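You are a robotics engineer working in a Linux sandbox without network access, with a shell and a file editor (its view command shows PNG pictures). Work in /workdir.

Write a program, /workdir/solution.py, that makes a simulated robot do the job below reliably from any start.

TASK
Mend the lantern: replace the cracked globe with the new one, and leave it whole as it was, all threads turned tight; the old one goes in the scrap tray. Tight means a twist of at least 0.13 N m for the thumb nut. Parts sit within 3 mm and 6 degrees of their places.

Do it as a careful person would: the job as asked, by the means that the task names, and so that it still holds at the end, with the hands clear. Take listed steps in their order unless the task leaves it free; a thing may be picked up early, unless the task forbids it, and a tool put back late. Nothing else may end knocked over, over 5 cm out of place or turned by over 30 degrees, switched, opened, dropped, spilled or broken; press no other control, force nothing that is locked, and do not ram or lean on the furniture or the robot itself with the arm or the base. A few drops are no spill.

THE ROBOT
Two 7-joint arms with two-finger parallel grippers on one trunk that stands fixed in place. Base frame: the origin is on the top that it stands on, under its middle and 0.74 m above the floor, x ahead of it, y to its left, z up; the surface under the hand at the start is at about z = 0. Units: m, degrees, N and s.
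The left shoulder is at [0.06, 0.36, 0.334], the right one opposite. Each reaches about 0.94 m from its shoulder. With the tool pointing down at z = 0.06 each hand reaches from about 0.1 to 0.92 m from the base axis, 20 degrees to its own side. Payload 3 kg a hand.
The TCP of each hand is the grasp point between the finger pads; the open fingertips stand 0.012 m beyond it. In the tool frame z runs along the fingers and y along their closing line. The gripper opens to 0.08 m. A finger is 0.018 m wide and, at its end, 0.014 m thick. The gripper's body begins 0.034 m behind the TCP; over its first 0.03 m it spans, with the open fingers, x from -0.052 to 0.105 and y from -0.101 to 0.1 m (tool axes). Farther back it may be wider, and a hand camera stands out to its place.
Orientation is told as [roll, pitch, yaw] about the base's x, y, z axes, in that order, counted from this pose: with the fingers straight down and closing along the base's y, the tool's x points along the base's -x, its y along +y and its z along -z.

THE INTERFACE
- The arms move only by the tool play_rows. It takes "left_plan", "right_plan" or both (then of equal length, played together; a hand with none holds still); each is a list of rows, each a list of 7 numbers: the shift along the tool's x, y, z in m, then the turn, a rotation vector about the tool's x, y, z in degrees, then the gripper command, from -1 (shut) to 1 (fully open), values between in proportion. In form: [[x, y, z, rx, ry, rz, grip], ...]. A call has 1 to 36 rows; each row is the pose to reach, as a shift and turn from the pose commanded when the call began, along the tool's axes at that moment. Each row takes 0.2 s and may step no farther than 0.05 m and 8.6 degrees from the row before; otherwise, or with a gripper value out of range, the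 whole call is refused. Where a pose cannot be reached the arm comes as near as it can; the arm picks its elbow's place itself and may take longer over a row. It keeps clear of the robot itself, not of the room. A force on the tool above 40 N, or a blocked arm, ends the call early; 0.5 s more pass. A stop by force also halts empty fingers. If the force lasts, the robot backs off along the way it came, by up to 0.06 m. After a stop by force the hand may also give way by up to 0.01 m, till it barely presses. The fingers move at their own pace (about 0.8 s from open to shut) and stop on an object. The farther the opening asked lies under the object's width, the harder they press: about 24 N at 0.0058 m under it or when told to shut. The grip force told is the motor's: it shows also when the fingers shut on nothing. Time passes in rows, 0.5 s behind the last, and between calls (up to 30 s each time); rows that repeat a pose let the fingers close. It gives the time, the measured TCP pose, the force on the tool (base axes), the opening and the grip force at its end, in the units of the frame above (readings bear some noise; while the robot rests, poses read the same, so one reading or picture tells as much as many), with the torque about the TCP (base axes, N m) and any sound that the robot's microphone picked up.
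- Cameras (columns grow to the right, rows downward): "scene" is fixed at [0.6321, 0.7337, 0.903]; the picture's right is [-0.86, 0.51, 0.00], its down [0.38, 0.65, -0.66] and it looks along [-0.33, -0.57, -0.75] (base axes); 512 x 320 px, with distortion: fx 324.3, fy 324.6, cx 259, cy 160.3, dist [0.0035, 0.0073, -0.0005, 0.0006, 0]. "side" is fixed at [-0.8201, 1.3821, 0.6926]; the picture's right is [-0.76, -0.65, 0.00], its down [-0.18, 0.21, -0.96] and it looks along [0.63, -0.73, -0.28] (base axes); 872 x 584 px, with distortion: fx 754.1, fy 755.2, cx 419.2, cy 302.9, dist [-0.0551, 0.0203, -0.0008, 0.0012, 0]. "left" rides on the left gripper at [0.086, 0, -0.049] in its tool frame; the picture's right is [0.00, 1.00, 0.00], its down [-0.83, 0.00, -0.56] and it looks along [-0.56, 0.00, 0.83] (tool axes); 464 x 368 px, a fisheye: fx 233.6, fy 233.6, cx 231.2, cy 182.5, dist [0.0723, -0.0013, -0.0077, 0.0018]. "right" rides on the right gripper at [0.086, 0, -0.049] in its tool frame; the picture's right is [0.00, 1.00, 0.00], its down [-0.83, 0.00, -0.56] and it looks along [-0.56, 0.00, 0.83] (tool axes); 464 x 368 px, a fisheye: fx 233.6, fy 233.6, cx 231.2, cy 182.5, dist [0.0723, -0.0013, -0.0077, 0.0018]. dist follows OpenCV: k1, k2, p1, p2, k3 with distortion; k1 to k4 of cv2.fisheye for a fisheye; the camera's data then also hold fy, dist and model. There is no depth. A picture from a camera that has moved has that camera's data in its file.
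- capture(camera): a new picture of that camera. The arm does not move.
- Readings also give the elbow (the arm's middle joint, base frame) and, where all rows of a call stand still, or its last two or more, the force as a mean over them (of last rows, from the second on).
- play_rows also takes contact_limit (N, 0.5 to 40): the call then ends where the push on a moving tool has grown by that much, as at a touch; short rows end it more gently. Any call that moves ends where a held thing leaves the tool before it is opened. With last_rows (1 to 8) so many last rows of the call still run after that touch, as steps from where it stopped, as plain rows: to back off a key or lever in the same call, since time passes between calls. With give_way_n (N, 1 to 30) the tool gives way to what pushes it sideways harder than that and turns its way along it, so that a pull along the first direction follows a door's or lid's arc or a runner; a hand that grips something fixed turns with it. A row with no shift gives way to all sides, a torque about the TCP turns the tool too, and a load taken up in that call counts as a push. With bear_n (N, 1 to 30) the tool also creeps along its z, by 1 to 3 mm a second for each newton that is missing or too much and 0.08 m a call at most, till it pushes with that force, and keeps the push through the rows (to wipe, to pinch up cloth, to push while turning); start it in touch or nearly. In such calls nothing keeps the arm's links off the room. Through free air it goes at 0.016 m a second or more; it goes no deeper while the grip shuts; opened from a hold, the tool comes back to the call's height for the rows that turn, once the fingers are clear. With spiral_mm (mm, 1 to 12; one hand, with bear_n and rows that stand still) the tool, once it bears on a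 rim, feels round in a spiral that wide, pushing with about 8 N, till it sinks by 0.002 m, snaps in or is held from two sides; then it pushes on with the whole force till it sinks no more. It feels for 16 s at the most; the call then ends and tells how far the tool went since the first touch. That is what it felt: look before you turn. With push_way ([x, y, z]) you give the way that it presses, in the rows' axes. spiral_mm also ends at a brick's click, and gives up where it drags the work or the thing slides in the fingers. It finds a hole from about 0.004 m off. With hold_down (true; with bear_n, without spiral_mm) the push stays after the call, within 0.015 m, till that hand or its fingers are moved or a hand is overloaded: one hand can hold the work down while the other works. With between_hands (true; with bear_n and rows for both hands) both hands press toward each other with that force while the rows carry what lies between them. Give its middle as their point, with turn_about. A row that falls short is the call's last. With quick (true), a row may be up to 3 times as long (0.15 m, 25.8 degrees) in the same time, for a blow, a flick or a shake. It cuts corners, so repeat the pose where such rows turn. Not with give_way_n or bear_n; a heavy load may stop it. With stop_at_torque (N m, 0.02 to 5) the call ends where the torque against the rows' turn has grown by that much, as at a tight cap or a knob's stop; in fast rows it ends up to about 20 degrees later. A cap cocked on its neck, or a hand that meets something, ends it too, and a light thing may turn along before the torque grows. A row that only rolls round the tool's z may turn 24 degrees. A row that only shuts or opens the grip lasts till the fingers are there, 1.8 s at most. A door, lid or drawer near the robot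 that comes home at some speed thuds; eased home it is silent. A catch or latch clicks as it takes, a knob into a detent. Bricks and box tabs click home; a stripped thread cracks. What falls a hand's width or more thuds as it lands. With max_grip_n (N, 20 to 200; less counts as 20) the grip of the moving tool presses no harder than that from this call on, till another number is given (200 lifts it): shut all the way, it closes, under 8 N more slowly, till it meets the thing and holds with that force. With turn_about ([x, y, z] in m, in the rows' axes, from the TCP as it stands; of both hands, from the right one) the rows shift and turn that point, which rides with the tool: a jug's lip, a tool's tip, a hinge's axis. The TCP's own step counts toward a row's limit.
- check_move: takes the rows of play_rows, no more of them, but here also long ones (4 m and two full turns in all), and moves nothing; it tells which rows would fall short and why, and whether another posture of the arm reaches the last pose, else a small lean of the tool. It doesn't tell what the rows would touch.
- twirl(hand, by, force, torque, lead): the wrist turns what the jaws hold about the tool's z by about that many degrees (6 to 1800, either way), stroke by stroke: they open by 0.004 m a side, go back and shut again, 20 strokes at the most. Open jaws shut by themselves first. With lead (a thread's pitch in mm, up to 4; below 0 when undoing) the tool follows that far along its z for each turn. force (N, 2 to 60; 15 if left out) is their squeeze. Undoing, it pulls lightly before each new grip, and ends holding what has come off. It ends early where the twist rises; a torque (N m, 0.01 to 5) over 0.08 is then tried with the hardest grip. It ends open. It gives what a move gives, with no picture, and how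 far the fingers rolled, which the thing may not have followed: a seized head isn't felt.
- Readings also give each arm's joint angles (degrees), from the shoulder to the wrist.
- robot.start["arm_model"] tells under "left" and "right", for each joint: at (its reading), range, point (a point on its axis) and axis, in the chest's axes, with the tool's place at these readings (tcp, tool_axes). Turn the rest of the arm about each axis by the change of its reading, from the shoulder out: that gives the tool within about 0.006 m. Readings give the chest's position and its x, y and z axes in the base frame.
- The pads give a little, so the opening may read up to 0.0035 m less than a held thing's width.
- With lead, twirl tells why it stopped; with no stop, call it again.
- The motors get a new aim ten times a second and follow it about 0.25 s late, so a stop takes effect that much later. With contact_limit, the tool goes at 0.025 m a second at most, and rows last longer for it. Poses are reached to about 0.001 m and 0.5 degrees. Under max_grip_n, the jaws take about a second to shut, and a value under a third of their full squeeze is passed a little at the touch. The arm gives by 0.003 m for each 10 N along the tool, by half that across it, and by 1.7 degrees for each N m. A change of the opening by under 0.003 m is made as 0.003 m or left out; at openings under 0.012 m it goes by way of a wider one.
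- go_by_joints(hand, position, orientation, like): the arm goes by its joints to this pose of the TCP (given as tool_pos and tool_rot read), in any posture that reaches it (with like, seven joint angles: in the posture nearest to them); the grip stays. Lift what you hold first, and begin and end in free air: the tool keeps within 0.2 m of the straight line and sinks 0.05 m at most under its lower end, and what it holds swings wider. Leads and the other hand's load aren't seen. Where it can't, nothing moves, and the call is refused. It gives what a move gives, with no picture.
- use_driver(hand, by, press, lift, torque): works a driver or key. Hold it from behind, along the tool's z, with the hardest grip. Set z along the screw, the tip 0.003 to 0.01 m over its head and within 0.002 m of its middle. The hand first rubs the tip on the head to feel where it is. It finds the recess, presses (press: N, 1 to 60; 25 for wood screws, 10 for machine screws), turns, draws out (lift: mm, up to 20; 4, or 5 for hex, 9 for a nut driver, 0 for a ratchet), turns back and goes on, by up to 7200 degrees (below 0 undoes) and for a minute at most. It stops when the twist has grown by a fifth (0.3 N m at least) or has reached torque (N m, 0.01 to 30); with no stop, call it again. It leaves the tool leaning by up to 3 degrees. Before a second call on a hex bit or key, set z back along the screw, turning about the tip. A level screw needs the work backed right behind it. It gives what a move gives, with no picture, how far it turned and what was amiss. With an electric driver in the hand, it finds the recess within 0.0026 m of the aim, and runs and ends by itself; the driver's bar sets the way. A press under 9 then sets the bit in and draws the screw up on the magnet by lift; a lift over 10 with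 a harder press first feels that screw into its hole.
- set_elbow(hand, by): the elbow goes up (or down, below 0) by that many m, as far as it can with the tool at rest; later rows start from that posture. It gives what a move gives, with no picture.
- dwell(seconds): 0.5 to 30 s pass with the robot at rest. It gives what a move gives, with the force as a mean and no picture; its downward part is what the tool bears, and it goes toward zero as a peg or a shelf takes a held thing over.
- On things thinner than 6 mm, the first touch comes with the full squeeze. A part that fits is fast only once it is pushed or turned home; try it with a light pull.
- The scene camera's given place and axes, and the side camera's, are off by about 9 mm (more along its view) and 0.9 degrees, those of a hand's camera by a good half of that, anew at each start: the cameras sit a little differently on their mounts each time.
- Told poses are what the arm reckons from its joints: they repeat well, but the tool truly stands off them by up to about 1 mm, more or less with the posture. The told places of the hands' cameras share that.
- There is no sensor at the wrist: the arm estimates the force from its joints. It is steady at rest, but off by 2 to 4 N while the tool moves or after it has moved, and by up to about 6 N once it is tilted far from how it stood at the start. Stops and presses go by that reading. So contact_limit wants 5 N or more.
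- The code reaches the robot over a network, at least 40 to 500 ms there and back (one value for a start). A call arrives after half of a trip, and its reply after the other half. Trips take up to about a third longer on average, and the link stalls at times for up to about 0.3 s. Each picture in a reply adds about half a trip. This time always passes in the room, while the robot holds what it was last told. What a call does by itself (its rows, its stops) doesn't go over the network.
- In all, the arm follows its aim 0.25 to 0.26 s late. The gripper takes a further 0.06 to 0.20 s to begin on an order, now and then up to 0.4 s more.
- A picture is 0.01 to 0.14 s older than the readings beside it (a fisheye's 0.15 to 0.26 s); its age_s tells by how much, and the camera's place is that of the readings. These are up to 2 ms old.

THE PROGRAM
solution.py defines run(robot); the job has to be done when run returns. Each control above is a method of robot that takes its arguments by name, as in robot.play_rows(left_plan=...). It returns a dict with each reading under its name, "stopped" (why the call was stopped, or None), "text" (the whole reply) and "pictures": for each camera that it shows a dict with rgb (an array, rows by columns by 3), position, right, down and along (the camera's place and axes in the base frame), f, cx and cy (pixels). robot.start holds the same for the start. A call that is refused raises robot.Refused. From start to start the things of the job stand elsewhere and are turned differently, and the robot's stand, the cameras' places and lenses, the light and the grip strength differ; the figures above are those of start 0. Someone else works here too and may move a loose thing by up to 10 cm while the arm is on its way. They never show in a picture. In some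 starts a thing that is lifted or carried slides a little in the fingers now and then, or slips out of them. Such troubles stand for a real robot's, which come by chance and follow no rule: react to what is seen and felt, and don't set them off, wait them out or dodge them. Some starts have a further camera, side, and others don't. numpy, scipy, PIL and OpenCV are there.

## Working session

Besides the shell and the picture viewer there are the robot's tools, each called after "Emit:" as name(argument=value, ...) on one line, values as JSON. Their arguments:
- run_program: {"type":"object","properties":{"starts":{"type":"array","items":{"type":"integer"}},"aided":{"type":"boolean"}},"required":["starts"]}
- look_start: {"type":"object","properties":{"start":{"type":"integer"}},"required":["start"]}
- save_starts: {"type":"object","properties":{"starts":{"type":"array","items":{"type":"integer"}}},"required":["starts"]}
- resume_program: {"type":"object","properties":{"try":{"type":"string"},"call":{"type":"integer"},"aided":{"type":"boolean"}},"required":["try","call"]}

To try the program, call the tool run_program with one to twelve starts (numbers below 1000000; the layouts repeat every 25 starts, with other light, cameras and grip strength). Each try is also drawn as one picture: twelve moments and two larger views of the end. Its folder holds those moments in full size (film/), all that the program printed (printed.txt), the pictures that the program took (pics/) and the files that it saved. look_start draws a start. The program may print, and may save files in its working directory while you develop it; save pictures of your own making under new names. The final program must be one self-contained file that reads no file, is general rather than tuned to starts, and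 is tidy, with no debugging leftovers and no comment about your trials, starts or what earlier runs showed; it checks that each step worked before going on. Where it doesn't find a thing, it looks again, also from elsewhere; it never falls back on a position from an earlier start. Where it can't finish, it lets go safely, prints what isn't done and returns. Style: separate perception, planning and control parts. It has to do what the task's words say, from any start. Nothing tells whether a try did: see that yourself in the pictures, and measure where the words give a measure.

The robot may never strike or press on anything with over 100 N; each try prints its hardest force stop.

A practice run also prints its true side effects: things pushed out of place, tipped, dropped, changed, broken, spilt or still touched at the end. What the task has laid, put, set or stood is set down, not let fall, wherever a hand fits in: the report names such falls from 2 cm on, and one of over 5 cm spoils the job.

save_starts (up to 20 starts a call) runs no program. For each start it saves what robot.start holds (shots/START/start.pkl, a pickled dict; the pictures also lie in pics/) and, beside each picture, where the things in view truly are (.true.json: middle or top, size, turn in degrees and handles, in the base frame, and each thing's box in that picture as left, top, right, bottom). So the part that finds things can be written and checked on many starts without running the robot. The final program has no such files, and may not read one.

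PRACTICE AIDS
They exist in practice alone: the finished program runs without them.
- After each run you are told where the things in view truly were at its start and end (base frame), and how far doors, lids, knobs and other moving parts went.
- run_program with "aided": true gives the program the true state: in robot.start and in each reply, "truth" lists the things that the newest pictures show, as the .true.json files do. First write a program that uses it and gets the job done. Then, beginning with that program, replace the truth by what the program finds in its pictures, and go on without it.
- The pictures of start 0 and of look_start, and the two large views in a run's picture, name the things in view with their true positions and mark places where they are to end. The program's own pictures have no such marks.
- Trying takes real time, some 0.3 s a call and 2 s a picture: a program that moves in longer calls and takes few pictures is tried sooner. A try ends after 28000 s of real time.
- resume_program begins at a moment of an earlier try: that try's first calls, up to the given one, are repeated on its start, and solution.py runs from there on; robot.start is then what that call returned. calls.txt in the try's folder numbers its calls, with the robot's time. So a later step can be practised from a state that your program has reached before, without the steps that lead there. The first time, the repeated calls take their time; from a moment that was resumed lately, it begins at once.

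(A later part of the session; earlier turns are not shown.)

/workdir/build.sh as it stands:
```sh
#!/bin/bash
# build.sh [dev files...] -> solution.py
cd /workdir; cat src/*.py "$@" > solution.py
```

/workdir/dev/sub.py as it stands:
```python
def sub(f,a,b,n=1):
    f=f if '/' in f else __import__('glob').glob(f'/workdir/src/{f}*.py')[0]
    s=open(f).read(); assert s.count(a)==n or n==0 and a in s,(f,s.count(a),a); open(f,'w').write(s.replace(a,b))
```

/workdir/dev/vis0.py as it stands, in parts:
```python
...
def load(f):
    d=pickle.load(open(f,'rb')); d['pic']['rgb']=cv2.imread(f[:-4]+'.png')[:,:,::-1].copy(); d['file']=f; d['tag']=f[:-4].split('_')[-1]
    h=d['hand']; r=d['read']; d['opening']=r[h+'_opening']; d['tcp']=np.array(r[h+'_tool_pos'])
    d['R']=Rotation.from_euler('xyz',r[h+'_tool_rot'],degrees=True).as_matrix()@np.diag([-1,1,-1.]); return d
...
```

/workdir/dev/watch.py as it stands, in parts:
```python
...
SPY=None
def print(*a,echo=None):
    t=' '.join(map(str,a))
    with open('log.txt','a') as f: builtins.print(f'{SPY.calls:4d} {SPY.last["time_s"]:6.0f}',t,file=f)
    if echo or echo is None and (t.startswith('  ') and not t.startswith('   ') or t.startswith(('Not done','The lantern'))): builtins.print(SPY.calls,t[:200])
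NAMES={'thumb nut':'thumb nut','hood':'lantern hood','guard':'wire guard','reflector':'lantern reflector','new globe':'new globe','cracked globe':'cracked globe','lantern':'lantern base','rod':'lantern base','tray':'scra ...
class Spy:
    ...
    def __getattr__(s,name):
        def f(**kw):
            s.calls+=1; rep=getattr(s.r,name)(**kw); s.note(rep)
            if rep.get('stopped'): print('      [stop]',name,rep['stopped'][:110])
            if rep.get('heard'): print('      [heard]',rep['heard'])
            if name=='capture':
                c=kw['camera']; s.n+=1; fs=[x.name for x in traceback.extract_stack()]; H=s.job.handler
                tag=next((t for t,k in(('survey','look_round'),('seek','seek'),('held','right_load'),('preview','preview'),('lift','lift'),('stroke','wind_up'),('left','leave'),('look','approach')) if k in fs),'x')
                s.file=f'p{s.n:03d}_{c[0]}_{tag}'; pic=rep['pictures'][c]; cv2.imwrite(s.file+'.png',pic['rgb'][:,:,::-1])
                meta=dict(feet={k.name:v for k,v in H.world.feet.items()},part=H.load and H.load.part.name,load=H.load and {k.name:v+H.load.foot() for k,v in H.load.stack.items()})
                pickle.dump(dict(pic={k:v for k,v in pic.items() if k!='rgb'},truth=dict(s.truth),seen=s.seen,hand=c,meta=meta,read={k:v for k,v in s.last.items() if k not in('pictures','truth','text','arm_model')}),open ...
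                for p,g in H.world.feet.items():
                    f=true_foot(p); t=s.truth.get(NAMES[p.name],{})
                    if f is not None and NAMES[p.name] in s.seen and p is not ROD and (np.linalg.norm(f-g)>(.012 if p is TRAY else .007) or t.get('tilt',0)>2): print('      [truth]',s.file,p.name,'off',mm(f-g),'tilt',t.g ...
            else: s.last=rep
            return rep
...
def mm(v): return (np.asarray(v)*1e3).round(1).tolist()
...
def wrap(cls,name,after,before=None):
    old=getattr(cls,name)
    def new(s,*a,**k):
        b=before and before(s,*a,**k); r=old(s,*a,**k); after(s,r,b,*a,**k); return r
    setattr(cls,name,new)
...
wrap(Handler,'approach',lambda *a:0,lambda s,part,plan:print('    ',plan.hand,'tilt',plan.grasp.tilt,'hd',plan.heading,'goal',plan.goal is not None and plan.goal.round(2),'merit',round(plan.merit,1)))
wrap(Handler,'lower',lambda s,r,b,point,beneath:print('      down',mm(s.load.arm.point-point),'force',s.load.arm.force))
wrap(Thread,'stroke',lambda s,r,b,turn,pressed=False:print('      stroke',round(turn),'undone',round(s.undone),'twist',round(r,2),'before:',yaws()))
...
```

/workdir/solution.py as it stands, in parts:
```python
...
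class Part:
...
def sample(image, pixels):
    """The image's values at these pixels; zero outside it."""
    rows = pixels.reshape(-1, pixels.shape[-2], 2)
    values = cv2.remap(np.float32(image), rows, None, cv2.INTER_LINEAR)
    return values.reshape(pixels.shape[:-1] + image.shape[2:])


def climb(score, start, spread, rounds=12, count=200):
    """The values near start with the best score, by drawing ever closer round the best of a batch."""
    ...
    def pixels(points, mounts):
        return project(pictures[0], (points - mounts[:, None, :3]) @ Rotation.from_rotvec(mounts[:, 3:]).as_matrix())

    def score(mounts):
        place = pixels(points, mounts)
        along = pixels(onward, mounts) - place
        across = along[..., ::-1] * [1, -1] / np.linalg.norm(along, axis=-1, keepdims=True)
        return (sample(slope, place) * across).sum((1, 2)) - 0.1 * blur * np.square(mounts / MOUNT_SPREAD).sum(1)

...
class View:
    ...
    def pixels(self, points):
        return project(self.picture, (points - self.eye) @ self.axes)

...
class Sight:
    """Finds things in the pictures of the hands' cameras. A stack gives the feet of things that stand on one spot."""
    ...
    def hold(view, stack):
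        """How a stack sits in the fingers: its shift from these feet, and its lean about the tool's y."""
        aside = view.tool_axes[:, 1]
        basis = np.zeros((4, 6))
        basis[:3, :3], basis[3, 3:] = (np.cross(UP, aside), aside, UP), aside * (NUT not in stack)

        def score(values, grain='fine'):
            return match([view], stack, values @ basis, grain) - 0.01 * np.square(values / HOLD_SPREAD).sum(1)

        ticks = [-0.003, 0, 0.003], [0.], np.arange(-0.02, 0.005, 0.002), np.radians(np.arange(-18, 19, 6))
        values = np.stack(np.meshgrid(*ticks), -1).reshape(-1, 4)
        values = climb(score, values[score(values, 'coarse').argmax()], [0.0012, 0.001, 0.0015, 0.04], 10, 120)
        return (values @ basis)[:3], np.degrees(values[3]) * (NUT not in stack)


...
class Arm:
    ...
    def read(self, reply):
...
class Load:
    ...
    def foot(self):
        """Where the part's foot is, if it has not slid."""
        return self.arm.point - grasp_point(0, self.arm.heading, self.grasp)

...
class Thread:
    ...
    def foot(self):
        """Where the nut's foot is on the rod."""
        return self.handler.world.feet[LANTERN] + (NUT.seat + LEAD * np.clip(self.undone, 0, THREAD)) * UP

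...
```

```bash
cd /workdir/dev; python3 - <<'E'
from sub import sub
sub('30','''    rows = pixels.reshape(-1, pixels.shape[-2], 2)
    values = cv2.remap(np.float32(image), rows, None, cv2.INTER_LINEAR)
    return values.reshape(pixels.shape[:-1] + image.shape[2:])
''','''    shape = pixels.shape[:-1] + image.shape[2:]
    if not pixels.size:
        return np.zeros(shape, np.float32)
    return cv2.remap(np.float32(image), pixels.reshape(-1, pixels.shape[-2], 2), None, cv2.INTER_LINEAR).reshape(shape)
''')
sub('33','''        values = climb(score, values[score(values, 'coarse').argmax()], [0.0012, 0.001, 0.0015, 0.04], 10, 120)
''','''        starts = np.zeros(4), values[score(values, 'coarse').argmax()]
        values = max((climb(score, start, [0.0012, 0.001, 0.0015, 0.04], 10, 120) for start in starts),
                     key=lambda values: score(values[None])[0])
''')
sub('./watch.py',"(('survey','look_round'),('seek','seek'),('held','right_load'),('preview','preview'),('lift','lift'),('stroke','wind_up'),('left','leave'),('look','approach'))","(('survey','look_round'),('seek','look_down'),('held','right_load'),('lift','draw_off'),('left','leave'),('look','approach'),('stroke','wind_up'),('base','close_in'))")
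sub('./watch.py',"wrap(Handler,'lower',lambda s,r,b,point,beneath:print('      down',mm(s.load.arm.point-point),'force',s.load.arm.force))",
"""wrap(Handler,'sink',lambda s,r,b,goal,meeting:print('      sink gap',mm(r),'off',mm(s.load.foot()-goal),'force',s.load.arm.force))
wrap(Handler,'carry',lambda *a:0,lambda s,way:print('     carry high',way['high'],'turn',way['turn'],'goal',way['goal'].round(3)))
wrap(Handler,'recover',lambda s,r,b:print('     recovered; missing',[p.name for p in s.missing],'load',s.load and s.load.part.name))
wrap(Arm,'seek_hole',lambda s,r,b:print('      seek_hole',mm(s.point-b),SPY.last['text'][:0]),lambda s:s.point)
_fallen=Sight.find_fallen
def find_fallen(views,part,places,leans,grain):
    r=_fallen(views,part,places,leans,grain); t=SPY.truth.get(NAMES[part.name],{})
    print('      fallen',SPY.file,part.name,grain,len(places),[(round(q,2),p[:3].round(3).tolist(),p[3:].round().tolist()) for q,p in r[:3]],'true',t.get('centre'),t.get('tilt'),t.get('yaw')); return r
Sight.find_fallen=staticmethod(find_fallen)""")
E
cd ..; ./build.sh dev/watch.py; python3 -c "import ast;ast.parse(open('solution.py').read())"; cd dev; export OMP_NUM_THREADS=1; (timeout 570 python3 t_reg.py '028_start1*' > /tmp/a.txt 2>&1 & timeout 570 python3 t_reg.py '028_start[0257]' > /tmp/b.txt 2>&1; wait); grep -v pkl /tmp/a.txt /tmp/b.txt | cut -c1-170; grep pkl /tmp/a.txt /tmp/b.txt | awk '{ if ($NF<0.45 || /NONE/) print }' | cut -c1-150
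```

```text
/tmp/a.txt:nut+hood+guar+refl+crac+lant       12 err [1.3 1.7 1.9] q [0.61 0.64 0.67] top [0.47 0.48 0.54] t 1.4
/tmp/a.txt:nut                                8 err [ 8.7 43.2 59.7] q [0.35 0.36 0.5 ] top [0.35 0.36 0.5 ] t 0.2
/tmp/a.txt:hood+guar+refl+crac+lant           4 err [0.9 1.5 1.6] q [0.63 0.63 0.64] top [0.72 0.73 0.77] t 1.1
/tmp/a.txt:hood                               4 err [1.3 1.5 1.5] q [0.9 0.9 0.9] top [0.9 0.9 0.9] t 0.6
/tmp/a.txt:guar+refl+crac+lant                5 err [1.5 1.5 1.5] q [0.49 0.49 0.5 ] top [0.47 0.5  0.61] t 0.9
/tmp/a.txt:refl+crac+lant                     8 err [2.  2.7 2.9] q [0.58 0.59 0.62] top [0.64 0.64 0.66] t 0.9
/tmp/a.txt:refl+crac                          6 err [1.6 2.9 3.5] q [0.67 0.68 0.7 ] top [0.73 0.74 0.8 ] t 0.6
/tmp/a.txt:new                                180 err [1.  1.7 3.1] q [0.38 0.45 0.62] top [0.38 0.45 0.62] t 0.5
/tmp/a.txt:nut+new                            1 err [1.4 1.4 1.4] q [0.39 0.39 0.39] top [0.43 0.43 0.43] t 0.4
/tmp/a.txt:new+lant                           15 err [1.  1.4 1.5] q [0.46 0.53 0.57] top [0.58 0.6  0.61] t 0.8
/tmp/a.txt:refl+new+lant                      1 err [2.3 2.3 2.3] q [0.66 0.66 0.66] top [0.76 0.76 0.76] t 0.9
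/tmp/a.txt:crac                               5 err [1.9 2.2 2.2] q [0.83 0.86 0.9 ] top [0.83 0.86 0.9 ] t 0.4
/tmp/a.txt:crac+tray                          1 err [1.7 1.7 1.7] q [0.65 0.65 0.65] top [0.66 0.66 0.66] t 0.2
/tmp/a.txt:guar                               3 err [0.9 1.4 1.5] q [0.64 0.65 0.67] top [0.64 0.65 0.67] t 0.4
/tmp/a.txt:lant                               19 err [0.7 1.1 2. ] q [0.36 0.36 0.38] top [0.29 0.31 0.34] t 0.5
/tmp/b.txt:nut+hood+guar+refl+crac+lant       14 err [1.4 2.6 2.9] q [0.65 0.65 0.67] top [0.45 0.5  0.58] t 1.5
/tmp/b.txt:nut                                14 err [2.4 4.4 4.7] q [0.56 0.57 0.73] top [0.56 0.57 0.73] t 0.3
/tmp/b.txt:hood+guar+refl+crac+lant           4 err [1.6 2.2 2.3] q [0.62 0.63 0.66] top [0.72 0.73 0.75] t 2.1
/tmp/b.txt:hood                               13 err [1.4 2.3 2.5] q [0.73 0.78 0.84] top [0.73 0.78 0.84] t 0.6
/tmp/b.txt:guar+refl+crac+lant                4 err [1.5 2.3 2.5] q [0.45 0.46 0.49] top [0.52 0.52 0.53] t 1.0
/tmp/b.txt:guar                               12 err [1.8 3.2 3.4] q [0.5  0.52 0.65] top [0.5  0.52 0.65] t 0.4
/tmp/b.txt:refl+crac+lant                     8 err [2.4 2.9 3.3] q [0.57 0.57 0.59] top [0.57 0.59 0.7 ] t 0.6
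/tmp/b.txt:refl+crac                          10 err [1.8 2.7 3. ] q [0.62 0.63 0.69] top [0.73 0.73 0.81] t 0.4
/tmp/b.txt:new                                140 err [1.9 2.8 3.7] q [0.35 0.38 0.5 ] top [0.35 0.38 0.5 ] t 0.5
/tmp/b.txt:new+lant                           7 err [1.7 2.  2. ] q [0.42 0.44 0.84] top [0.43 0.51 1.  ] t 0.9
/tmp/b.txt:refl                               3 err [1.4 2.2 2.4] q [0.75 0.78 0.91] top [0.75 0.78 0.91] t 0.3
/tmp/b.txt:refl+new+lant                      3 err [1.9 2.7 3. ] q [0.59 0.59 0.61] top [0.6  0.63 0.75] t 0.6
/tmp/b.txt:crac                               6 err [1.6 2.4 2.4] q [0.66 0.69 0.83] top [0.66 0.69 0.83] t 0.3
/tmp/b.txt:crac+tray                          6 err [1.5 1.8 1.9] q [0.52 0.65 0.86] top [0.53 0.68 0.91] t 0.5
/tmp/b.txt:guar+refl+new+lant                 3 err [2.3 2.6 2.6] q [0.5  0.51 0.52] top [0.54 0.54 0.57] t 1.0
/tmp/b.txt:hood+guar+refl+new+lant            3 err [1.1 1.3 1.4] q [0.62 0.63 0.66] top [0.72 0.72 0.72] t 1.4
/tmp/b.txt:nut+hood+guar+refl+new+lant        11 err [1.4 2.2 2.3] q [0.58 0.61 0.65] top [0.45 0.46 0.56] t 1.2
/tmp/b.txt:nut+new                            10 err [1.8 2.2 2.2] q [0.36 0.36 0.38] top [0.39 0.39 0.42] t 0.6
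/tmp/b.txt:lant                               9 err [3.7 4.6 4.7] q [0.42 0.42 0.47] top [0.3  0.33 0.37] t 0.6
/tmp/a.txt:028_start10/p060_r_preview.pkl new [ 0.1 -1.2  0.3] 0.42 0.42
/tmp/a.txt:028_start10/p067_r_preview.pkl nut [-59.4   6.3   0.6] 0.35 0.35
/tmp/a.txt:028_start10/p086_l_look.pkl nut [36.   2.3 -0.2] 0.39 0.39
/tmp/a.txt:NONE 028_start10/p087_l_look.pkl nut
/tmp/a.txt:NONE 028_start10/p090_l_left.pkl nut
/tmp/a.txt:028_start10/p091_l_look.pkl nut [22.2 11.  -0.1] 0.38 0.38
/tmp/a.txt:NONE 028_start10/p092_l_look.pkl nut
/tmp/a.txt:NONE 028_start10/p095_l_left.pkl nut
/tmp/a.txt:NONE 028_start10/p096_l_look.pkl nut
/tmp/a.txt:NONE 028_start10/p097_l_look.pkl nut
/tmp/a.txt:NONE 028_start10/p103_l_left.pkl nut
/tmp/a.txt:028_start10/p104_l_look.pkl nut [12.3  9.3  0.3] 0.36 0.36
/tmp/a.txt:NONE 028_start10/p105_l_look.pkl nut
/tmp/a.txt:028_start11/p103_r_look.pkl new [-1.  -1.7 -0.2] 0.38 0.38
/tmp/a.txt:NONE 028_start11/p141_r_preview.pkl lant
/tmp/a.txt:NONE 028_start11/p142_r_preview.pkl lant
/tmp/a.txt:028_start11/p144_r_preview.pkl lant [0.5 1.9 0.9] 0.63 0.41
/tmp/a.txt:NONE 028_start14/p048_r_preview.pkl hood
/tmp/a.txt:NONE 028_start14/p049_r_preview.pkl lant
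/tmp/a.txt:NONE 028_start14/p050_r_preview.pkl hood
/tmp/a.txt:028_start14/p051_r_preview.pkl lant [-0.5  0.3 -0.1] 0.38 0.35
/tmp/a.txt:028_start14/p063_r_preview.pkl lant [-0.  -0.1  0.3] 0.37 0.31
/tmp/a.txt:028_start14/p075_r_preview.pkl lant [-0.5 -0.1  0.2] 0.36 0.31
/tmp/a.txt:NONE 028_start14/p083_r_preview.pkl hood
/tmp/a.txt:NONE 028_start14/p084_r_preview.pkl lant
/tmp/a.txt:NONE 028_start14/p085_r_preview.pkl lant
/tmp/a.txt:NONE 028_start14/p086_r_preview.pkl hood
/tmp/a.txt:028_start14/p087_r_preview.pkl lant [-0.4 -0.2  0.3] 0.36 0.33
/tmp/a.txt:028_start14/p089_r_preview.pkl lant [ 0.5 -0.5  0.3] 0.53 0.42
/tmp/a.txt:028_start14/p098_r_preview.pkl lant [-0.8 -0.   0.2] 0.38 0.32
/tmp/a.txt:NONE 028_start14/p107_r_preview.pkl lant
/tmp/a.txt:NONE 028_start14/p108_r_preview.pkl hood
/tmp/a.txt:028_start14/p109_r_preview.pkl lant [-0.9 -0.1  0.1] 0.38 0.31
/tmp/a.txt:NONE 028_start14/p117_r_preview.pkl lant
/tmp/a.txt:NONE 028_start14/p118_r_preview.pkl hood
/tmp/a.txt:NONE 028_start14/p119_r_preview.pkl lant
/tmp/a.txt:NONE 028_start14/p120_r_preview.pkl lant
/tmp/a.txt:NONE 028_start14/p121_r_preview.pkl hood
/tmp/a.txt:028_start14/p122_r_preview.pkl lant [-0.6 -0.1  0.2] 0.38 0.32
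/tmp/a.txt:028_start14/p133_r_preview.pkl lant [-0.5  0.1  0.1] 0.39 0.34
/tmp/a.txt:NONE 028_start14/p139_r_preview.pkl lant
/tmp/a.txt:NONE 028_start14/p140_r_preview.pkl hood
/tmp/a.txt:NONE 028_start14/p141_r_preview.pkl lant
/tmp/a.txt:NONE 028_start14/p142_r_preview.pkl hood
/tmp/a.txt:028_start14/p143_r_preview.pkl lant [-0.8 -0.1  0. ] 0.37 0.29
/tmp/a.txt:028_start14/p154_r_preview.pkl lant [-0.7  0.2 -0.2] 0.39 0.34
/tmp/a.txt:028_start14/p165_r_preview.pkl lant [-0.6 -0.1 -0. ] 0.37 0.33
/tmp/a.txt:028_start14/p176_r_preview.pkl lant [-0.6 -0.2  0.1] 0.38 0.34
/tmp/a.txt:028_start14/p187_r_preview.pkl lant [-0.8 -0.2  0.1] 0.38 0.34
/tmp/b.txt:028_start2/p044_r_preview.pkl new [1.3 1.3 0.1] 0.41 0.41
/tmp/b.txt:028_start2/p045_r_preview.pkl new [ 1.3  1.1 -0.2] 0.41 0.41
/tmp/b.txt:028_start2/p046_r_preview.pkl nut+new [1.3 1.4 0.2] 0.38 0.41
/tmp/b.txt:028_start2/p047_r_preview.pkl new [ 1.   1.4 -0.2] 0.42 0.42
/tmp/b.txt:028_start2/p048_r_preview.pkl new [ 0.6  1.3 -0. ] 0.39 0.39
/tmp/b.txt:NONE 028_start2/p050_r_preview.pkl new+lant
/tmp/b.txt:028_start2/p055_r_preview.pkl new [1.2 1.5 0.2] 0.36 0.36
/tmp/b.txt:028_start2/p056_r_preview.pkl new [ 0.6  1.  -1. ] 0.38 0.38
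/tmp/b.txt:NONE 028_start2/p057_r_preview.pkl nut+new
/tmp/b.txt:028_start2/p058_r_preview.pkl new [ 0.8  1.1 -0.4] 0.37 0.37
/tmp/b.txt:028_start2/p059_r_preview.pkl new [ 1.4  1.1 -0.2] 0.37 0.37
/tmp/b.txt:NONE 028_start2/p060_r_preview.pkl new+lant
/tmp/b.txt:028_start2/p065_r_preview.pkl new [ 1.5  1.9 -0.1] 0.35 0.35
/tmp/b.txt:028_start2/p066_r_preview.pkl new [ 1.1  1.1 -0.2] 0.37 0.37
/tmp/b.txt:NONE 028_start2/p067_r_preview.pkl nut+new
/tmp/b.txt:028_start2/p068_r_preview.pkl new [ 0.6  1.4 -0.5] 0.38 0.38
/tmp/b.txt:028_start2/p069_r_preview.pkl new [ 0.7  1.3 -0.8] 0.35 0.35
/tmp/b.txt:028_start2/p070_r_preview.pkl new [ 1.1  1.5 -0.3] 0.38 0.38
/tmp/b.txt:NONE 028_start2/p071_r_preview.pkl new+lant
/tmp/b.txt:028_start2/p076_r_preview.pkl new [ 1.4  2.2 -0.3] 0.42 0.42
/tmp/b.txt:028_start2/p080_r_preview.pkl new [ 0.6  0.9 -0.3] 0.39 0.39
/tmp/b.txt:028_start2/p087_r_preview.pkl new [0.4 1.8 0. ] 0.38 0.38
/tmp/b.txt:028_start2/p088_r_preview.pkl new [ 1.4  0.9 -0.2] 0.39 0.39
/tmp/b.txt:028_start2/p089_r_preview.pkl nut+new [0.5 1.  0.1] 0.36 0.39
/tmp/b.txt:028_start2/p090_r_preview.pkl new [ 1.2  1.  -0.9] 0.39 0.39
/tmp/b.txt:028_start2/p091_r_preview.pkl new [ 0.6  1.2 -0.8] 0.36 0.36
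/tmp/b.txt:028_start2/p092_r_preview.pkl new [ 1.4  1.3 -0.4] 0.38 0.38
/tmp/b.txt:NONE 028_start2/p093_r_preview.pkl new+lant
/tmp/b.txt:028_start2/p098_r_preview.pkl new [ 1.   1.8 -0.4] 0.35 0.35
/tmp/b.txt:028_start2/p099_r_preview.pkl new [ 0.4  1.3 -0.5] 0.37 0.37
/tmp/b.txt:028_start2/p100_r_preview.pkl new [ 0.7  1.3 -0.7] 0.38 0.38
/tmp/b.txt:NONE 028_start2/p101_r_preview.pkl new
/tmp/b.txt:028_start2/p106_r_preview.pkl new [ 0.6  1.6 -0.2] 0.37 0.37
/tmp/b.txt:028_start2/p107_r_preview.pkl new [1.1 1.  0.1] 0.39 0.39
/tmp/b.txt:028_start2/p108_r_preview.pkl nut+new [ 1.4  1.6 -0.8] 0.36 0.39
/tmp/b.txt:NONE 028_start2/p109_r_preview.pkl new
/tmp/b.txt:028_start2/p110_r_preview.pkl new [ 1.3  1.4 -0.7] 0.36 0.36
/tmp/b.txt:NONE 028_start2/p111_r_preview.pkl new+lant
/tmp/b.txt:028_start2/p116_r_preview.pkl new [ 1.2  1.7 -0.4] 0.4 0.4
/tmp/b.txt:028_start2/p117_r_preview.pkl new [ 1.3  1.9 -0.7] 0.41 0.41
/tmp/b.txt:028_start2/p118_r_preview.pkl nut+new [ 1.3  1.8 -0.2] 0.37 0.41
/tmp/b.txt:028_start2/p119_r_preview.pkl new [ 0.5  1.7 -0.3] 0.42 0.42
/tmp/b.txt:028_start2/p120_r_preview.pkl new [ 1.3  1.3 -0.3] 0.39 0.39
/tmp/b.txt:028_start2/p121_r_preview.pkl new [ 0.9  1.5 -0.6] 0.42 0.42
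/tmp/b.txt:NONE 028_start2/p122_r_preview.pkl new+lant
/tmp/b.txt:NONE 028_start2/p127_r_preview.pkl new
/tmp/b.txt:028_start2/p128_r_preview.pkl new [0.7 1.2 0.1] 0.4 0.4
/tmp/b.txt:028_start2/p129_r_preview.pkl nut+new [ 0.7  1.7 -0. ] 0.37 0.41
/tmp/b.txt:028_start2/p130_r_preview.pkl new [ 1.3  1.7 -0.2] 0.41 0.41
/tmp/b.txt:NONE 028_start2/p131_r_preview.pkl new
/tmp/b.txt:028_start2/p132_r_preview.pkl new [ 0.6  1.4 -0.2] 0.42 0.42
/tmp/b.txt:NONE 028_start2/p133_r_preview.pkl new+lant
/tmp/b.txt:028_start2/p140_r_preview.pkl new [ 0.7  1.4 -0.5] 0.41 0.41
/tmp/b.txt:NONE 028_start2/p143_r_preview.pkl lant
/tmp/b.txt:028_start2/p144_r_preview.pkl lant [1.7 3.2 0.9] 0.43 0.3
/tmp/b.txt:028_start2/p153_r_preview.pkl new [ 0.4  2.1 -0.4] 0.39 0.39
/tmp/b.txt:028_start2/p154_r_preview.pkl new [ 0.5  1.7 -0.8] 0.37 0.37
/tmp/b.txt:NONE 028_start2/p155_r_preview.pkl nut+new
/tmp/b.txt:028_start2/p156_r_preview.pkl new [0.8 0.6 0. ] 0.38 0.38
/tmp/b.txt:NONE 028_start2/p157_r_preview.pkl new
/tmp/b.txt:028_start2/p158_r_preview.pkl new [ 0.7  1.1 -0.4] 0.38 0.38
/tmp/b.txt:NONE 028_start2/p159_r_preview.pkl new+lant
/tmp/b.txt:028_start2/p164_r_preview.pkl new [ 0.6  1.3 -0.3] 0.39 0.39
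/tmp/b.txt:028_start2/p165_r_preview.pkl new [ 0.5  1.5 -0.1] 0.4 0.4
/tmp/b.txt:NONE 028_start2/p167_r_preview.pkl lant
/tmp/b.txt:028_start2/p168_r_preview.pkl lant [1.6 3.2 1.2] 0.47 0.34
/tmp/b.txt:028_start2/p176_r_preview.pkl new [ 1.2  1.5 -0.5] 0.38 0.38
/tmp/b.txt:NONE 028_start2/p177_r_preview.pkl lant
/tmp/b.txt:NONE 028_start2/p179_r_preview.pkl lant
/tmp/b.txt:028_start2/p180_r_preview.pkl lant [1.5 3.3 1.2] 0.45 0.37
/tmp/b.txt:NONE 028_start5/p055_l_preview.pkl nut
/tmp/b.txt:NONE 028_start5/p056_l_preview.pkl lant
/tmp/b.txt:028_start5/p057_l_preview.pkl lant [-0.5 -2.5 -0.3] 0.42 0.37
/tmp/b.txt:NONE 028_start5/p059_l_preview.pkl lant
/tmp/b.txt:NONE 028_start5/p089_l_preview.pkl nut
/tmp/b.txt:NONE 028_start5/p090_l_preview.pkl lant
/tmp/b.txt:028_start5/p091_l_preview.pkl lant [-0.7 -2.   0.3] 0.42 0.36
/tmp/b.txt:NONE 028_start5/p093_l_preview.pkl lant
/tmp/b.txt:NONE 028_start5/p111_l_preview.pkl new
/tmp/b.txt:NONE 028_start5/p122_l_preview.pkl nut
/tmp/b.txt:NONE 028_start5/p123_l_preview.pkl lant
/tmp/b.txt:NONE 028_start5/p124_l_preview.pkl lant
/tmp/b.txt:NONE 028_start7/p069_r_preview.pkl new
/tmp/b.txt:NONE 028_start7/p072_r_preview.pkl new
```

Emit:
run_program(starts=[0,2,5,7,8,10,11,12,14,18,21,22], aided=true)

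```text
start 0: the program ran to its end; ended at 1120 s after 644 calls; force stops 0; side effects: none; picture: runs/032_start0/film.png
truly, at the start (base frame, m): lantern base middle [0.187, -0.039, 0.095], turned -124.0 degrees; new globe middle [0.224, 0.122, 0.035], turned -163.0 degrees; lantern reflector middle [0.189, -0.037, 0.126], turned -124.0 degrees; wire guard middle [0.189, -0.037, 0.101], turned -124.0 degrees; lantern hood middle [0.189, -0.037, 0.158], turned -124.0 degrees; thumb nut middle [0.189, -0.037, 0.186], turned -124.0 degrees; cracked globe middle [0.189, -0.037, 0.087], turned -124.0 degrees; lamp scrap top [0.339, -0.261, 0.004], turned -59.0 degrees; spare globes box middle [0.6, -0.15, 0.045], turned -89.0 degrees; lamp cells box middle [0.6, -0.39, 0.035], turned -92.0 degrees
truly, at the end (base frame, m): lantern base middle [0.165, -0.041, 0.095], turned -152.0 degrees; new globe middle [0.167, -0.039, 0.087], turned 147.0 degrees; lantern reflector middle [0.167, -0.039, 0.125], turned -153.0 degrees; wire guard middle [0.167, -0.039, 0.101], turned -154.0 degrees; lantern hood middle [0.167, -0.039, 0.158], turned -124.0 degrees; thumb nut middle [0.167, -0.039, 0.186], turned 110.0 degrees; cracked globe middle [0.344, -0.257, 0.039], turned -149.0 degrees; lamp scrap top [0.339, -0.261, 0.004], turned -59.0 degrees
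640     tight -56 from base -120.0 nut 168.0 rel 288.0 z 0.193 to base -152.0 nut 110.0 rel 262.0 z 0.186
644 The lantern is mended.

start 2: the program ran to its end; ended at 1215 s after 709 calls; force stops 0; side effects: none; picture: runs/032_start2/film.png
truly, at the start (base frame, m): lantern base middle [0.339, -0.225, 0.095], turned -148.0 degrees; new globe middle [0.132, -0.17, 0.035], turned -170.0 degrees; lantern reflector middle [0.341, -0.223, 0.126], turned -148.0 degrees; wire guard middle [0.341, -0.223, 0.101], turned -148.0 degrees; lantern hood middle [0.341, -0.223, 0.158], turned -148.0 degrees; thumb nut middle [0.341, -0.223, 0.186], turned -148.0 degrees; cracked globe middle [0.341, -0.223, 0.087], turned -148.0 degrees; lamp scrap top [0.312, -0.461, 0.004], turned 47.0 degrees; leaflet middle [0.573, -0.068, 0.133], turned -87.0 degrees; scrap tray middle [0.312, -0.461, 0.018], turned 47.0 degrees; spare globes box middle [0.65, -0.4, 0.045], turned -89.0 degrees
truly, at the end (base frame, m): lantern base middle [0.353, -0.221, 0.095], turned -134.0 degrees; new globe middle [0.355, -0.219, 0.087], turned -117.0 degrees; lantern reflector middle [0.355, -0.219, 0.125], turned -106.0 degrees; wire guard middle [0.355, -0.219, 0.101], turned -135.0 degrees; lantern hood middle [0.355, -0.219, 0.158], turned -136.0 degrees; thumb nut middle [0.355, -0.219, 0.186], turned 67.0 degrees; cracked globe middle [0.312, -0.465, 0.039], turned -173.0 degrees; lamp scrap top [0.312, -0.461, 0.004], turned 47.0 degrees; line spool middle [0.26, 0.92, 0.029], turned -90.0 degrees
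317   the new globe is not to be seen
325   the new globe is not to be seen
334   the new globe is not to be seen
341   the new globe is not to be seen
451   the hood has been moved
704     tight -32 from base -122.0 nut 101.0 rel 223.0 z 0.193 to base -134.0 nut 67.0 rel 201.0 z 0.186
709 The lantern is mended.

start 5: the program ran to its end; ended at 526 s after 322 calls; force stops 0; side effects: none; picture: runs/032_start5/film.png
truly, at the start (base frame, m): lantern base middle [0.286, 0.316, 0.095], turned -99.0 degrees; new globe middle [0.224, 0.132, 0.035], turned 171.0 degrees; lantern reflector middle [0.286, 0.319, 0.126], turned -99.0 degrees; wire guard middle [0.286, 0.319, 0.101], turned -99.0 degrees; lantern hood middle [0.286, 0.319, 0.158], turned -99.0 degrees; thumb nut middle [0.286, 0.319, 0.186], turned -99.0 degrees; cracked globe middle [0.286, 0.319, 0.087], turned -99.0 degrees; lamp scrap top [0.194, -0.158, 0.004], turned -65.0 degrees; leaflet middle [0.524, 0.435, 0.133], turned -77.0 degrees; spare globes box middle [0.65, 0.0, 0.045], turned -89.0 degrees
truly, at the end (base frame, m): lantern base middle [0.282, 0.319, 0.095], turned -94.0 degrees; new globe middle [0.224, 0.132, 0.035], turned 171.0 degrees; lantern reflector middle [0.282, 0.321, 0.126], turned -94.0 degrees; wire guard middle [0.282, 0.321, 0.101], turned -94.0 degrees; lantern hood middle [0.282, 0.322, 0.158], turned -94.0 degrees; thumb nut middle [0.388, 0.271, 0.01], turned 68.0 degrees; cracked globe middle [0.282, 0.321, 0.087], turned -94.0 degrees; lamp scrap top [0.194, -0.158, 0.004], turned -65.0 degrees
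310   the right hand did not get there: stopped in row 4 (right hand): the held thing left the tool; the commanded pose is now the measured one
318   there is no way to stand the thumb nut up
318   there is no way to stand the thumb nut up
318   there is no way to stand the thumb nut up
318   there is no way to stand the thumb nut up
318   there is no way to stand the thumb nut up
318   there is no way to stand the thumb nut up
318   there is no way to stand the thumb nut up
318   there is no way to stand the thumb nut up
318   there is no way to stand the thumb nut up
318   there is no way to stand the thumb nut up
318   there is no way to stand the thumb nut up
318   there is no way to stand the thumb nut up
318   there is no way to stand the thumb nut up
318   there is no way to stand the thumb nut up
322 Not done: stand the thumb nut up; take off the hood; take off the guard; take off the cracked globe; put on the new globe; put on the reflector; put the cracked globe in the tray; put on the guard; pu

start 7: the program ran to its end; ended at 1459 s after 933 calls; force stops 0; side effects: none; picture: runs/032_start7/film.png
truly, at the start (base frame, m): lantern base middle [0.163, -0.228, 0.095], turned -24.0 degrees; new globe middle [0.281, -0.263, 0.035], turned -132.0 degrees; lantern reflector middle [0.16, -0.227, 0.126], turned -24.0 degrees; wire guard middle [0.16, -0.227, 0.101], turned -24.0 degrees; lantern hood middle [0.16, -0.227, 0.158], turned -24.0 degrees; thumb nut middle [0.16, -0.227, 0.186], turned -24.0 degrees; cracked globe middle [0.16, -0.227, 0.087], turned -24.0 degrees; lamp scrap top [0.285, -0.449, 0.004], turned 140.0 degrees; leaflet middle [0.561, 0.131, 0.133], turned -71.0 degrees; scrap tray middle [0.285,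 -0.449, 0.018], turned 140.0 degrees
truly, at the end (base frame, m): lantern base middle [0.166, -0.23, 0.095], turned -34.0 degrees; new globe middle [0.164, -0.228, 0.087], turned -144.0 degrees; lantern reflector middle [0.164, -0.228, 0.125], turned -30.0 degrees; wire guard middle [0.164, -0.228, 0.1], turned -33.0 degrees; lantern hood middle [0.164, -0.228, 0.158], turned -45.0 degrees; thumb nut middle [0.164, -0.228, 0.186], turned -170.0 degrees; cracked globe middle [0.283, -0.451, 0.039], turned -6.0 degrees; lamp scrap top [0.285, -0.449, 0.004], turned 140.0 degrees; line spool middle [0.26, 0.92, 0.029], turned -90.0 degrees
548   there is no way for the left arm
928     tight -50 from base -21.0 nut -124.0 rel 257.0 z 0.193 to base -34.0 nut -170.0 rel 224.0 z 0.186
933 The lantern is mended.

start 8: the program ran to its end; ended at 1566 s after 855 calls; force stops 0; side effects: none; picture: runs/032_start8/film.png
truly, at the start (base frame, m): lantern base middle [0.022, 0.207, 0.095], turned -79.0 degrees; new globe middle [0.184, 0.235, 0.035], turned 46.0 degrees; lantern reflector middle [0.022, 0.21, 0.126], turned -79.0 degrees; wire guard middle [0.022, 0.21, 0.101], turned -79.0 degrees; lantern hood middle [0.022, 0.21, 0.158], turned -79.0 degrees; thumb nut middle [0.022, 0.21, 0.186], turned -79.0 degrees; cracked globe middle [0.022, 0.21, 0.087], turned -79.0 degrees; lamp scrap top [0.175, 0.032, 0.004], turned -174.0 degrees; spare globes box middle [0.55, 0.0, 0.045], turned -89.0 degrees; leaflet middle [0.407, 0.547, 0.133], turned -78.0 degrees; lamp cells box middle [0.55, -0.24, 0.035], turned -92.0 degrees; scrap tray middle [0.175, 0.032, 0.018], turned -174.0 degrees
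truly, at the end (base frame, m): lantern base middle [0.024, 0.218, 0.095], turned -60.0 degrees; new globe middle [0.023, 0.221, 0.087], turned -29.0 degrees; lantern reflector middle [0.092, -0.12, 0.074], turned -27.0 degrees; wire guard middle [0.39, 0.03, 0.048], turned -89.0 degrees; lantern hood middle [0.301, 0.149, 0.018], turned -59.0 degrees; thumb nut middle [0.36, -0.092, 0.01], turned 165.0 degrees; cracked globe middle [0.092, -0.121, 0.035], turned -27.0 degrees; lamp scrap top [0.175, 0.032, 0.004], turned -174.0 degrees
526   the left hand did not get there: the pose is out of reach
555   the new globe is not to be seen
572   the lantern is not to be seen
589   the new globe is not to be seen
633   the new globe is not to be seen
642   the new globe is not to be seen
663   the fingers met something on their way to the new globe
678   the fingers met something on their way to the new globe
725   the new globe is not to be seen
740   the new globe is not to be seen
757   the new globe is not to be seen
776   the new globe is not to be seen
828   the new globe is not to be seen
839   the new globe is not to be seen
850   the new globe is not to be seen
855 Not done: look for the new globe; put on the reflector; put the cracked globe in the tray; put on the guard; put on the hood; put on the thumb nut; tighten the thumb nut

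start 10: the program ran to its end; ended at 1022 s after 607 calls; force stops 0; side effects: none; picture: runs/032_start10/film.png
truly, at the start (base frame, m): lantern base middle [0.179, 0.098, 0.095], turned -153.0 degrees; new globe middle [0.131, -0.081, 0.035], turned -10.0 degrees; wire guard middle [0.181, 0.099, 0.101], turned -153.0 degrees; lantern hood middle [0.181, 0.099, 0.158], turned -153.0 degrees; thumb nut middle [0.181, 0.099, 0.186], turned -153.0 degrees; cracked globe middle [0.181, 0.099, 0.087], turned -153.0 degrees; lamp scrap top [0.218, -0.263, 0.004], turned -127.0 degrees; leaflet middle [0.588, 0.44, 0.133], turned -82.0 degrees; lamp cells box middle [0.65, -0.34, 0.035], turned -92.0 degrees; spare globes box middle [0.65, -0.1, 0.045], turned -89.0 degrees
truly, at the end (base frame, m): lantern base middle [0.175, 0.093, 0.095], turned -146.0 degrees; new globe middle [0.177, 0.095, 0.087], turned -29.0 degrees; wire guard middle [0.178, 0.095, 0.101], turned -53.0 degrees; lantern hood middle [0.177, 0.096, 0.158], turned -146.0 degrees; thumb nut middle [0.178, 0.095, 0.186], turned 68.0 degrees; cracked globe middle [0.219, -0.27, 0.039], turned -112.0 degrees; lamp scrap top [0.218, -0.263, 0.004], turned -127.0 degrees
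604     tight -42 from base -138.0 nut 90.0 rel 228.0 z 0.193 to base -146.0 nut 68.0 rel 214.0 z 0.186
607 The lantern is mended.

start 11: the program ran to its end; ended at 1129 s after 615 calls; force stops 1, the hardest at 47 N; side effects: none; picture: runs/032_start11/film.png
truly, at the start (base frame, m): lantern base middle [0.325, -0.247, 0.095], turned -65.0 degrees; new globe middle [0.183, -0.146, 0.035], turned -74.0 degrees; lantern reflector middle [0.324, -0.244, 0.126], turned -65.0 degrees; wire guard middle [0.324, -0.244, 0.101], turned -65.0 degrees; lantern hood middle [0.324, -0.244, 0.158], turned -65.0 degrees; thumb nut middle [0.324, -0.244, 0.186], turned -65.0 degrees; cracked globe middle [0.324, -0.244, 0.087], turned -65.0 degrees; lamp scrap top [0.246, -0.45, 0.004], turned -85.0 degrees; leaflet middle [0.553, 0.024, 0.133], turned -88.0 degrees; scrap tray middle [0.246, -0.45, 0.018], turned -85.0 degrees
truly, at the end (base frame, m): lantern base middle [0.321, -0.239, 0.095], turned -59.0 degrees; new globe middle [0.319, -0.236, 0.087], turned -69.0 degrees; lantern reflector middle [0.319, -0.236, 0.125], turned -64.0 degrees; wire guard middle [0.319, -0.236, 0.1], turned -65.0 degrees; lantern hood middle [0.319, -0.236, 0.158], turned -62.0 degrees; thumb nut middle [0.319, -0.236, 0.186], turned 138.0 degrees; cracked globe middle [0.245, -0.452, 0.039], turned -74.0 degrees; lamp scrap top [0.246, -0.45, 0.004], turned -85.0 degrees
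292   the new globe is not to be seen
609     tight -60 from base -54.0 nut -175.0 rel 239.0 z 0.193 to base -59.0 nut 138.0 rel 197.0 z 0.186
615 The lantern is mended.

start 12: the program ran to its end; ended at 1000 s after 622 calls; force stops 1, the hardest at 40 N; side effects: none; picture: runs/032_start12/film.png
truly, at the start (base frame, m): lantern base middle [0.106, 0.137, 0.095], turned -134.0 degrees; new globe middle [0.173, -0.004, 0.035], turned 137.0 degrees; lantern reflector middle [0.108, 0.139, 0.126], turned -134.0 degrees; wire guard middle [0.108, 0.139, 0.101], turned -134.0 degrees; lantern hood middle [0.108, 0.139, 0.158], turned -134.0 degrees; thumb nut middle [0.108, 0.139, 0.186], turned -134.0 degrees; cracked globe middle [0.108, 0.139, 0.087], turned -134.0 degrees; lamp scrap top [0.16, -0.164, 0.004], turned -113.0 degrees; leaflet middle [0.511, 0.472, 0.133], turned -95.0 degrees; spare globes box middle [0.6, -0.05, 0.045], turned -89.0 degrees
truly, at the end (base frame, m): lantern base middle [0.115, 0.127, 0.095], turned -129.0 degrees; new globe middle [0.116, 0.13, 0.087], turned 125.0 degrees; lantern reflector middle [0.116, 0.129, 0.125], turned -136.0 degrees; wire guard middle [0.116, 0.129, 0.101], turned -130.0 degrees; lantern hood middle [0.117, 0.129, 0.158], turned -100.0 degrees; thumb nut middle [0.117, 0.129, 0.186], turned 90.0 degrees; cracked globe middle [0.166, -0.166, 0.039], turned -149.0 degrees; lamp scrap top [0.16, -0.164, 0.004], turned -113.0 degrees
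295   the new globe is not to be seen
307   the new globe is not to be seen
618     tight -32 from base -116.0 nut 116.0 rel 232.0 z 0.193 to base -129.0 nut 90.0 rel 219.0 z 0.186
622 The lantern is mended.

start 14: the program ran to its end; ended at 1119 s after 655 calls; force stops 0; side effects: none; picture: runs/032_start14/film.png
truly, at the start (base frame, m): lantern base middle [0.125, 0.143, 0.095], turned -97.0 degrees; new globe middle [0.141, -0.032, 0.035], turned -145.0 degrees; wire guard middle [0.125, 0.146, 0.101], turned -97.0 degrees; lantern hood middle [0.125, 0.146, 0.158], turned -97.0 degrees; thumb nut middle [0.125, 0.146, 0.186], turned -97.0 degrees; cracked globe middle [0.125, 0.146, 0.087], turned -97.0 degrees; lamp scrap top [0.255, -0.236, 0.004], turned -101.0 degrees; leaflet middle [0.444, 0.378, 0.133], turned -94.0 degrees; spare globes box middle [0.6, -0.15, 0.045], turned -89.0 degrees
truly, at the end (base frame, m): lantern base middle [0.097, 0.179, 0.095], turned -69.0 degrees; new globe middle [0.096, 0.182, 0.087], turned 180.0 degrees; wire guard middle [0.096, 0.182, 0.101], turned -70.0 degrees; lantern hood middle [0.095, 0.182, 0.158], turned -67.0 degrees; thumb nut middle [0.096, 0.182, 0.186], turned 103.0 degrees; cracked globe middle [0.25, -0.238, 0.039], turned 148.0 degrees; lamp scrap top [0.255, -0.236, 0.004], turned -101.0 degrees
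650     tight -34 from base -39.0 nut 142.0 rel 181.0 z 0.193 to base -69.0 nut 103.0 rel 172.0 z 0.186
655 The lantern is mended.

start 18: the program ran to its end; ended at 1287 s after 834 calls; force stops 0; side effects: none; picture: runs/032_start18/film.png
truly, at the start (base frame, m): lantern base middle [0.17, 0.196, 0.095], turned -94.0 degrees; new globe middle [0.029, 0.105, 0.035], turned -114.0 degrees; lantern reflector middle [0.17, 0.199, 0.126], turned -94.0 degrees; wire guard middle [0.17, 0.199, 0.101], turned -94.0 degrees; lantern hood middle [0.17, 0.199, 0.158], turned -94.0 degrees; thumb nut middle [0.17, 0.199, 0.186], turned -94.0 degrees; cracked globe middle [0.17, 0.199, 0.087], turned -94.0 degrees; lamp scrap top [0.142, -0.061, 0.004], turned -105.0 degrees; leaflet middle [0.432, 0.428, 0.133], turned -109.0 degrees; spare globes box middle [0.55, -0.1, 0.045], turned -89.0 degrees
truly, at the end (base frame, m): lantern base middle [0.157, 0.216, 0.095], turned -76.0 degrees; new globe middle [0.156, 0.219, 0.087], turned -171.0 degrees; lantern reflector middle [0.156, 0.219, 0.125], turned -137.0 degrees; wire guard middle [0.156, 0.219, 0.101], turned -76.0 degrees; lantern hood middle [0.156, 0.219, 0.158], turned -76.0 degrees; thumb nut middle [0.157, 0.219, 0.186], turned -145.0 degrees; cracked globe middle [0.139, -0.06, 0.039], turned -80.0 degrees; lamp scrap top [0.142, -0.061, 0.004], turned -105.0 degrees
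408   the new globe is not to be seen
523   the thumb nut has been moved
830     tight -32 from base -65.0 nut -120.0 rel 305.0 z 0.193 to base -76.0 nut -145.0 rel 291.0 z 0.186
834 The lantern is mended.

start 21: the program ran to its end; ended at 1438 s after 804 calls; force stops 0; side effects: none; picture: runs/032_start21/film.png
truly, at the start (base frame, m): lantern base middle [0.108, -0.189, 0.095], turned -111.0 degrees; new globe middle [0.242, -0.384, 0.035], turned -29.0 degrees; wire guard middle [0.109, -0.186, 0.101], turned -111.0 degrees; lantern hood middle [0.109, -0.186, 0.158], turned -111.0 degrees; thumb nut middle [0.109, -0.186, 0.186], turned -111.0 degrees; cracked globe middle [0.109, -0.186, 0.087], turned -111.0 degrees; lamp scrap top [0.26, -0.557, 0.004], turned -110.0 degrees; leaflet middle [0.558, 0.109, 0.133], turned -83.0 degrees; scrap tray middle [0.26, -0.557, 0.018], turned -110.0 degrees; spare globes box middle [0.65, -0.4, 0.045], turned -89.0 degrees
truly, at the end (base frame, m): lantern base middle [0.101, -0.196, 0.095], turned -99.0 degrees; new globe middle [0.101, -0.193, 0.087], turned -75.0 degrees; lantern reflector middle [0.179, 0.06, 0.074], turned -158.0 degrees; wire guard middle [0.45, -0.42, 0.048], turned -69.0 degrees; lantern hood middle [0.512, -0.27, 0.018], turned -144.0 degrees; thumb nut middle [0.271, -0.149, 0.01], turned 135.0 degrees; cracked globe middle [0.18, 0.06, 0.035], turned -158.0 degrees; lamp scrap top [0.26, -0.557, 0.004], turned -110.0 degrees; line spool middle [0.26, 0.92, 0.029], turned -90.0 degrees
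393   the new globe is not to be seen
450   the new globe is not to be seen
466   the new globe is not to be seen
512   the new globe is not to be seen
560   the new globe is not to be seen
607   the new globe is not to be seen
624   nothing bears the new globe
661   the new globe is not to be seen
678   the new globe is not to be seen
696   nothing bears the new globe
699   nothing bears the new globe
730   the new globe is not to be seen
783   the new globe is not to be seen
791   the new globe is not to be seen
798   the new globe is not to be seen
804 Not done: look for the new globe; put on the reflector; put the cracked globe in the tray; put on the guard; put on the hood; put on the thumb nut; tighten the thumb nut

start 22: the program ran to its end; ended at 589 s after 341 calls; force stops 0; side effects: none; picture: runs/032_start22/film.png
truly, at the start (base frame, m): lantern base middle [0.237, 0.213, 0.095], turned -145.0 degrees; new globe middle [0.077, 0.229, 0.035], turned -170.0 degrees; lantern reflector middle [0.239, 0.215, 0.126], turned -145.0 degrees; wire guard middle [0.239, 0.215, 0.101], turned -145.0 degrees; lantern hood middle [0.239, 0.215, 0.158], turned -145.0 degrees; thumb nut middle [0.239, 0.215, 0.186], turned -145.0 degrees; cracked globe middle [0.239, 0.215, 0.087], turned -145.0 degrees; lamp scrap top [0.168, -0.078, 0.004], turned -66.0 degrees; lamp cells box middle [0.6, -0.29, 0.035], turned -92.0 degrees; leaflet middle [0.587, 0.295, 0.133], turned -90.0 degrees; spare globes box middle [0.6, -0.05, 0.045], turned -89.0 degrees
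truly, at the end (base frame, m): lantern base middle [0.227, 0.228, 0.095], turned -114.0 degrees; new globe middle [0.077, 0.229, 0.035], turned -170.0 degrees; lantern reflector middle [0.239, 0.481, 0.074], turned -113.0 degrees; wire guard middle [0.239, -0.239, 0.048], turned -84.0 degrees; lantern hood middle [0.12, 0.09, 0.018], turned -113.0 degrees; thumb nut middle [0.362, 0.24, 0.01], turned 127.0 degrees; cracked globe middle [0.239, 0.482, 0.035], turned -114.0 degrees; lamp scrap top [0.168, -0.078, 0.004], turned -66.0 degrees
336   there is no way to move the new globe
336   there is no way to move the new globe
336   there is no way to move the new globe
336   there is no way to move the new globe
336   there is no way to move the new globe
336   there is no way to move the new globe
336   there is no way to move the new globe
336   there is no way to move the new globe
336   there is no way to move the new globe
336   there is no way to move the new globe
336   there is no way to move the new globe
336   there is no way to move the new globe
336   there is no way to move the new globe
336   there is no way to move the new globe
336   there is no way to move the new globe
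341 Not done: put on the new globe; put on the reflector; put the cracked globe in the tray; put on the guard; put on the hood; put on the thumb nut; tighten the thumb nut
```

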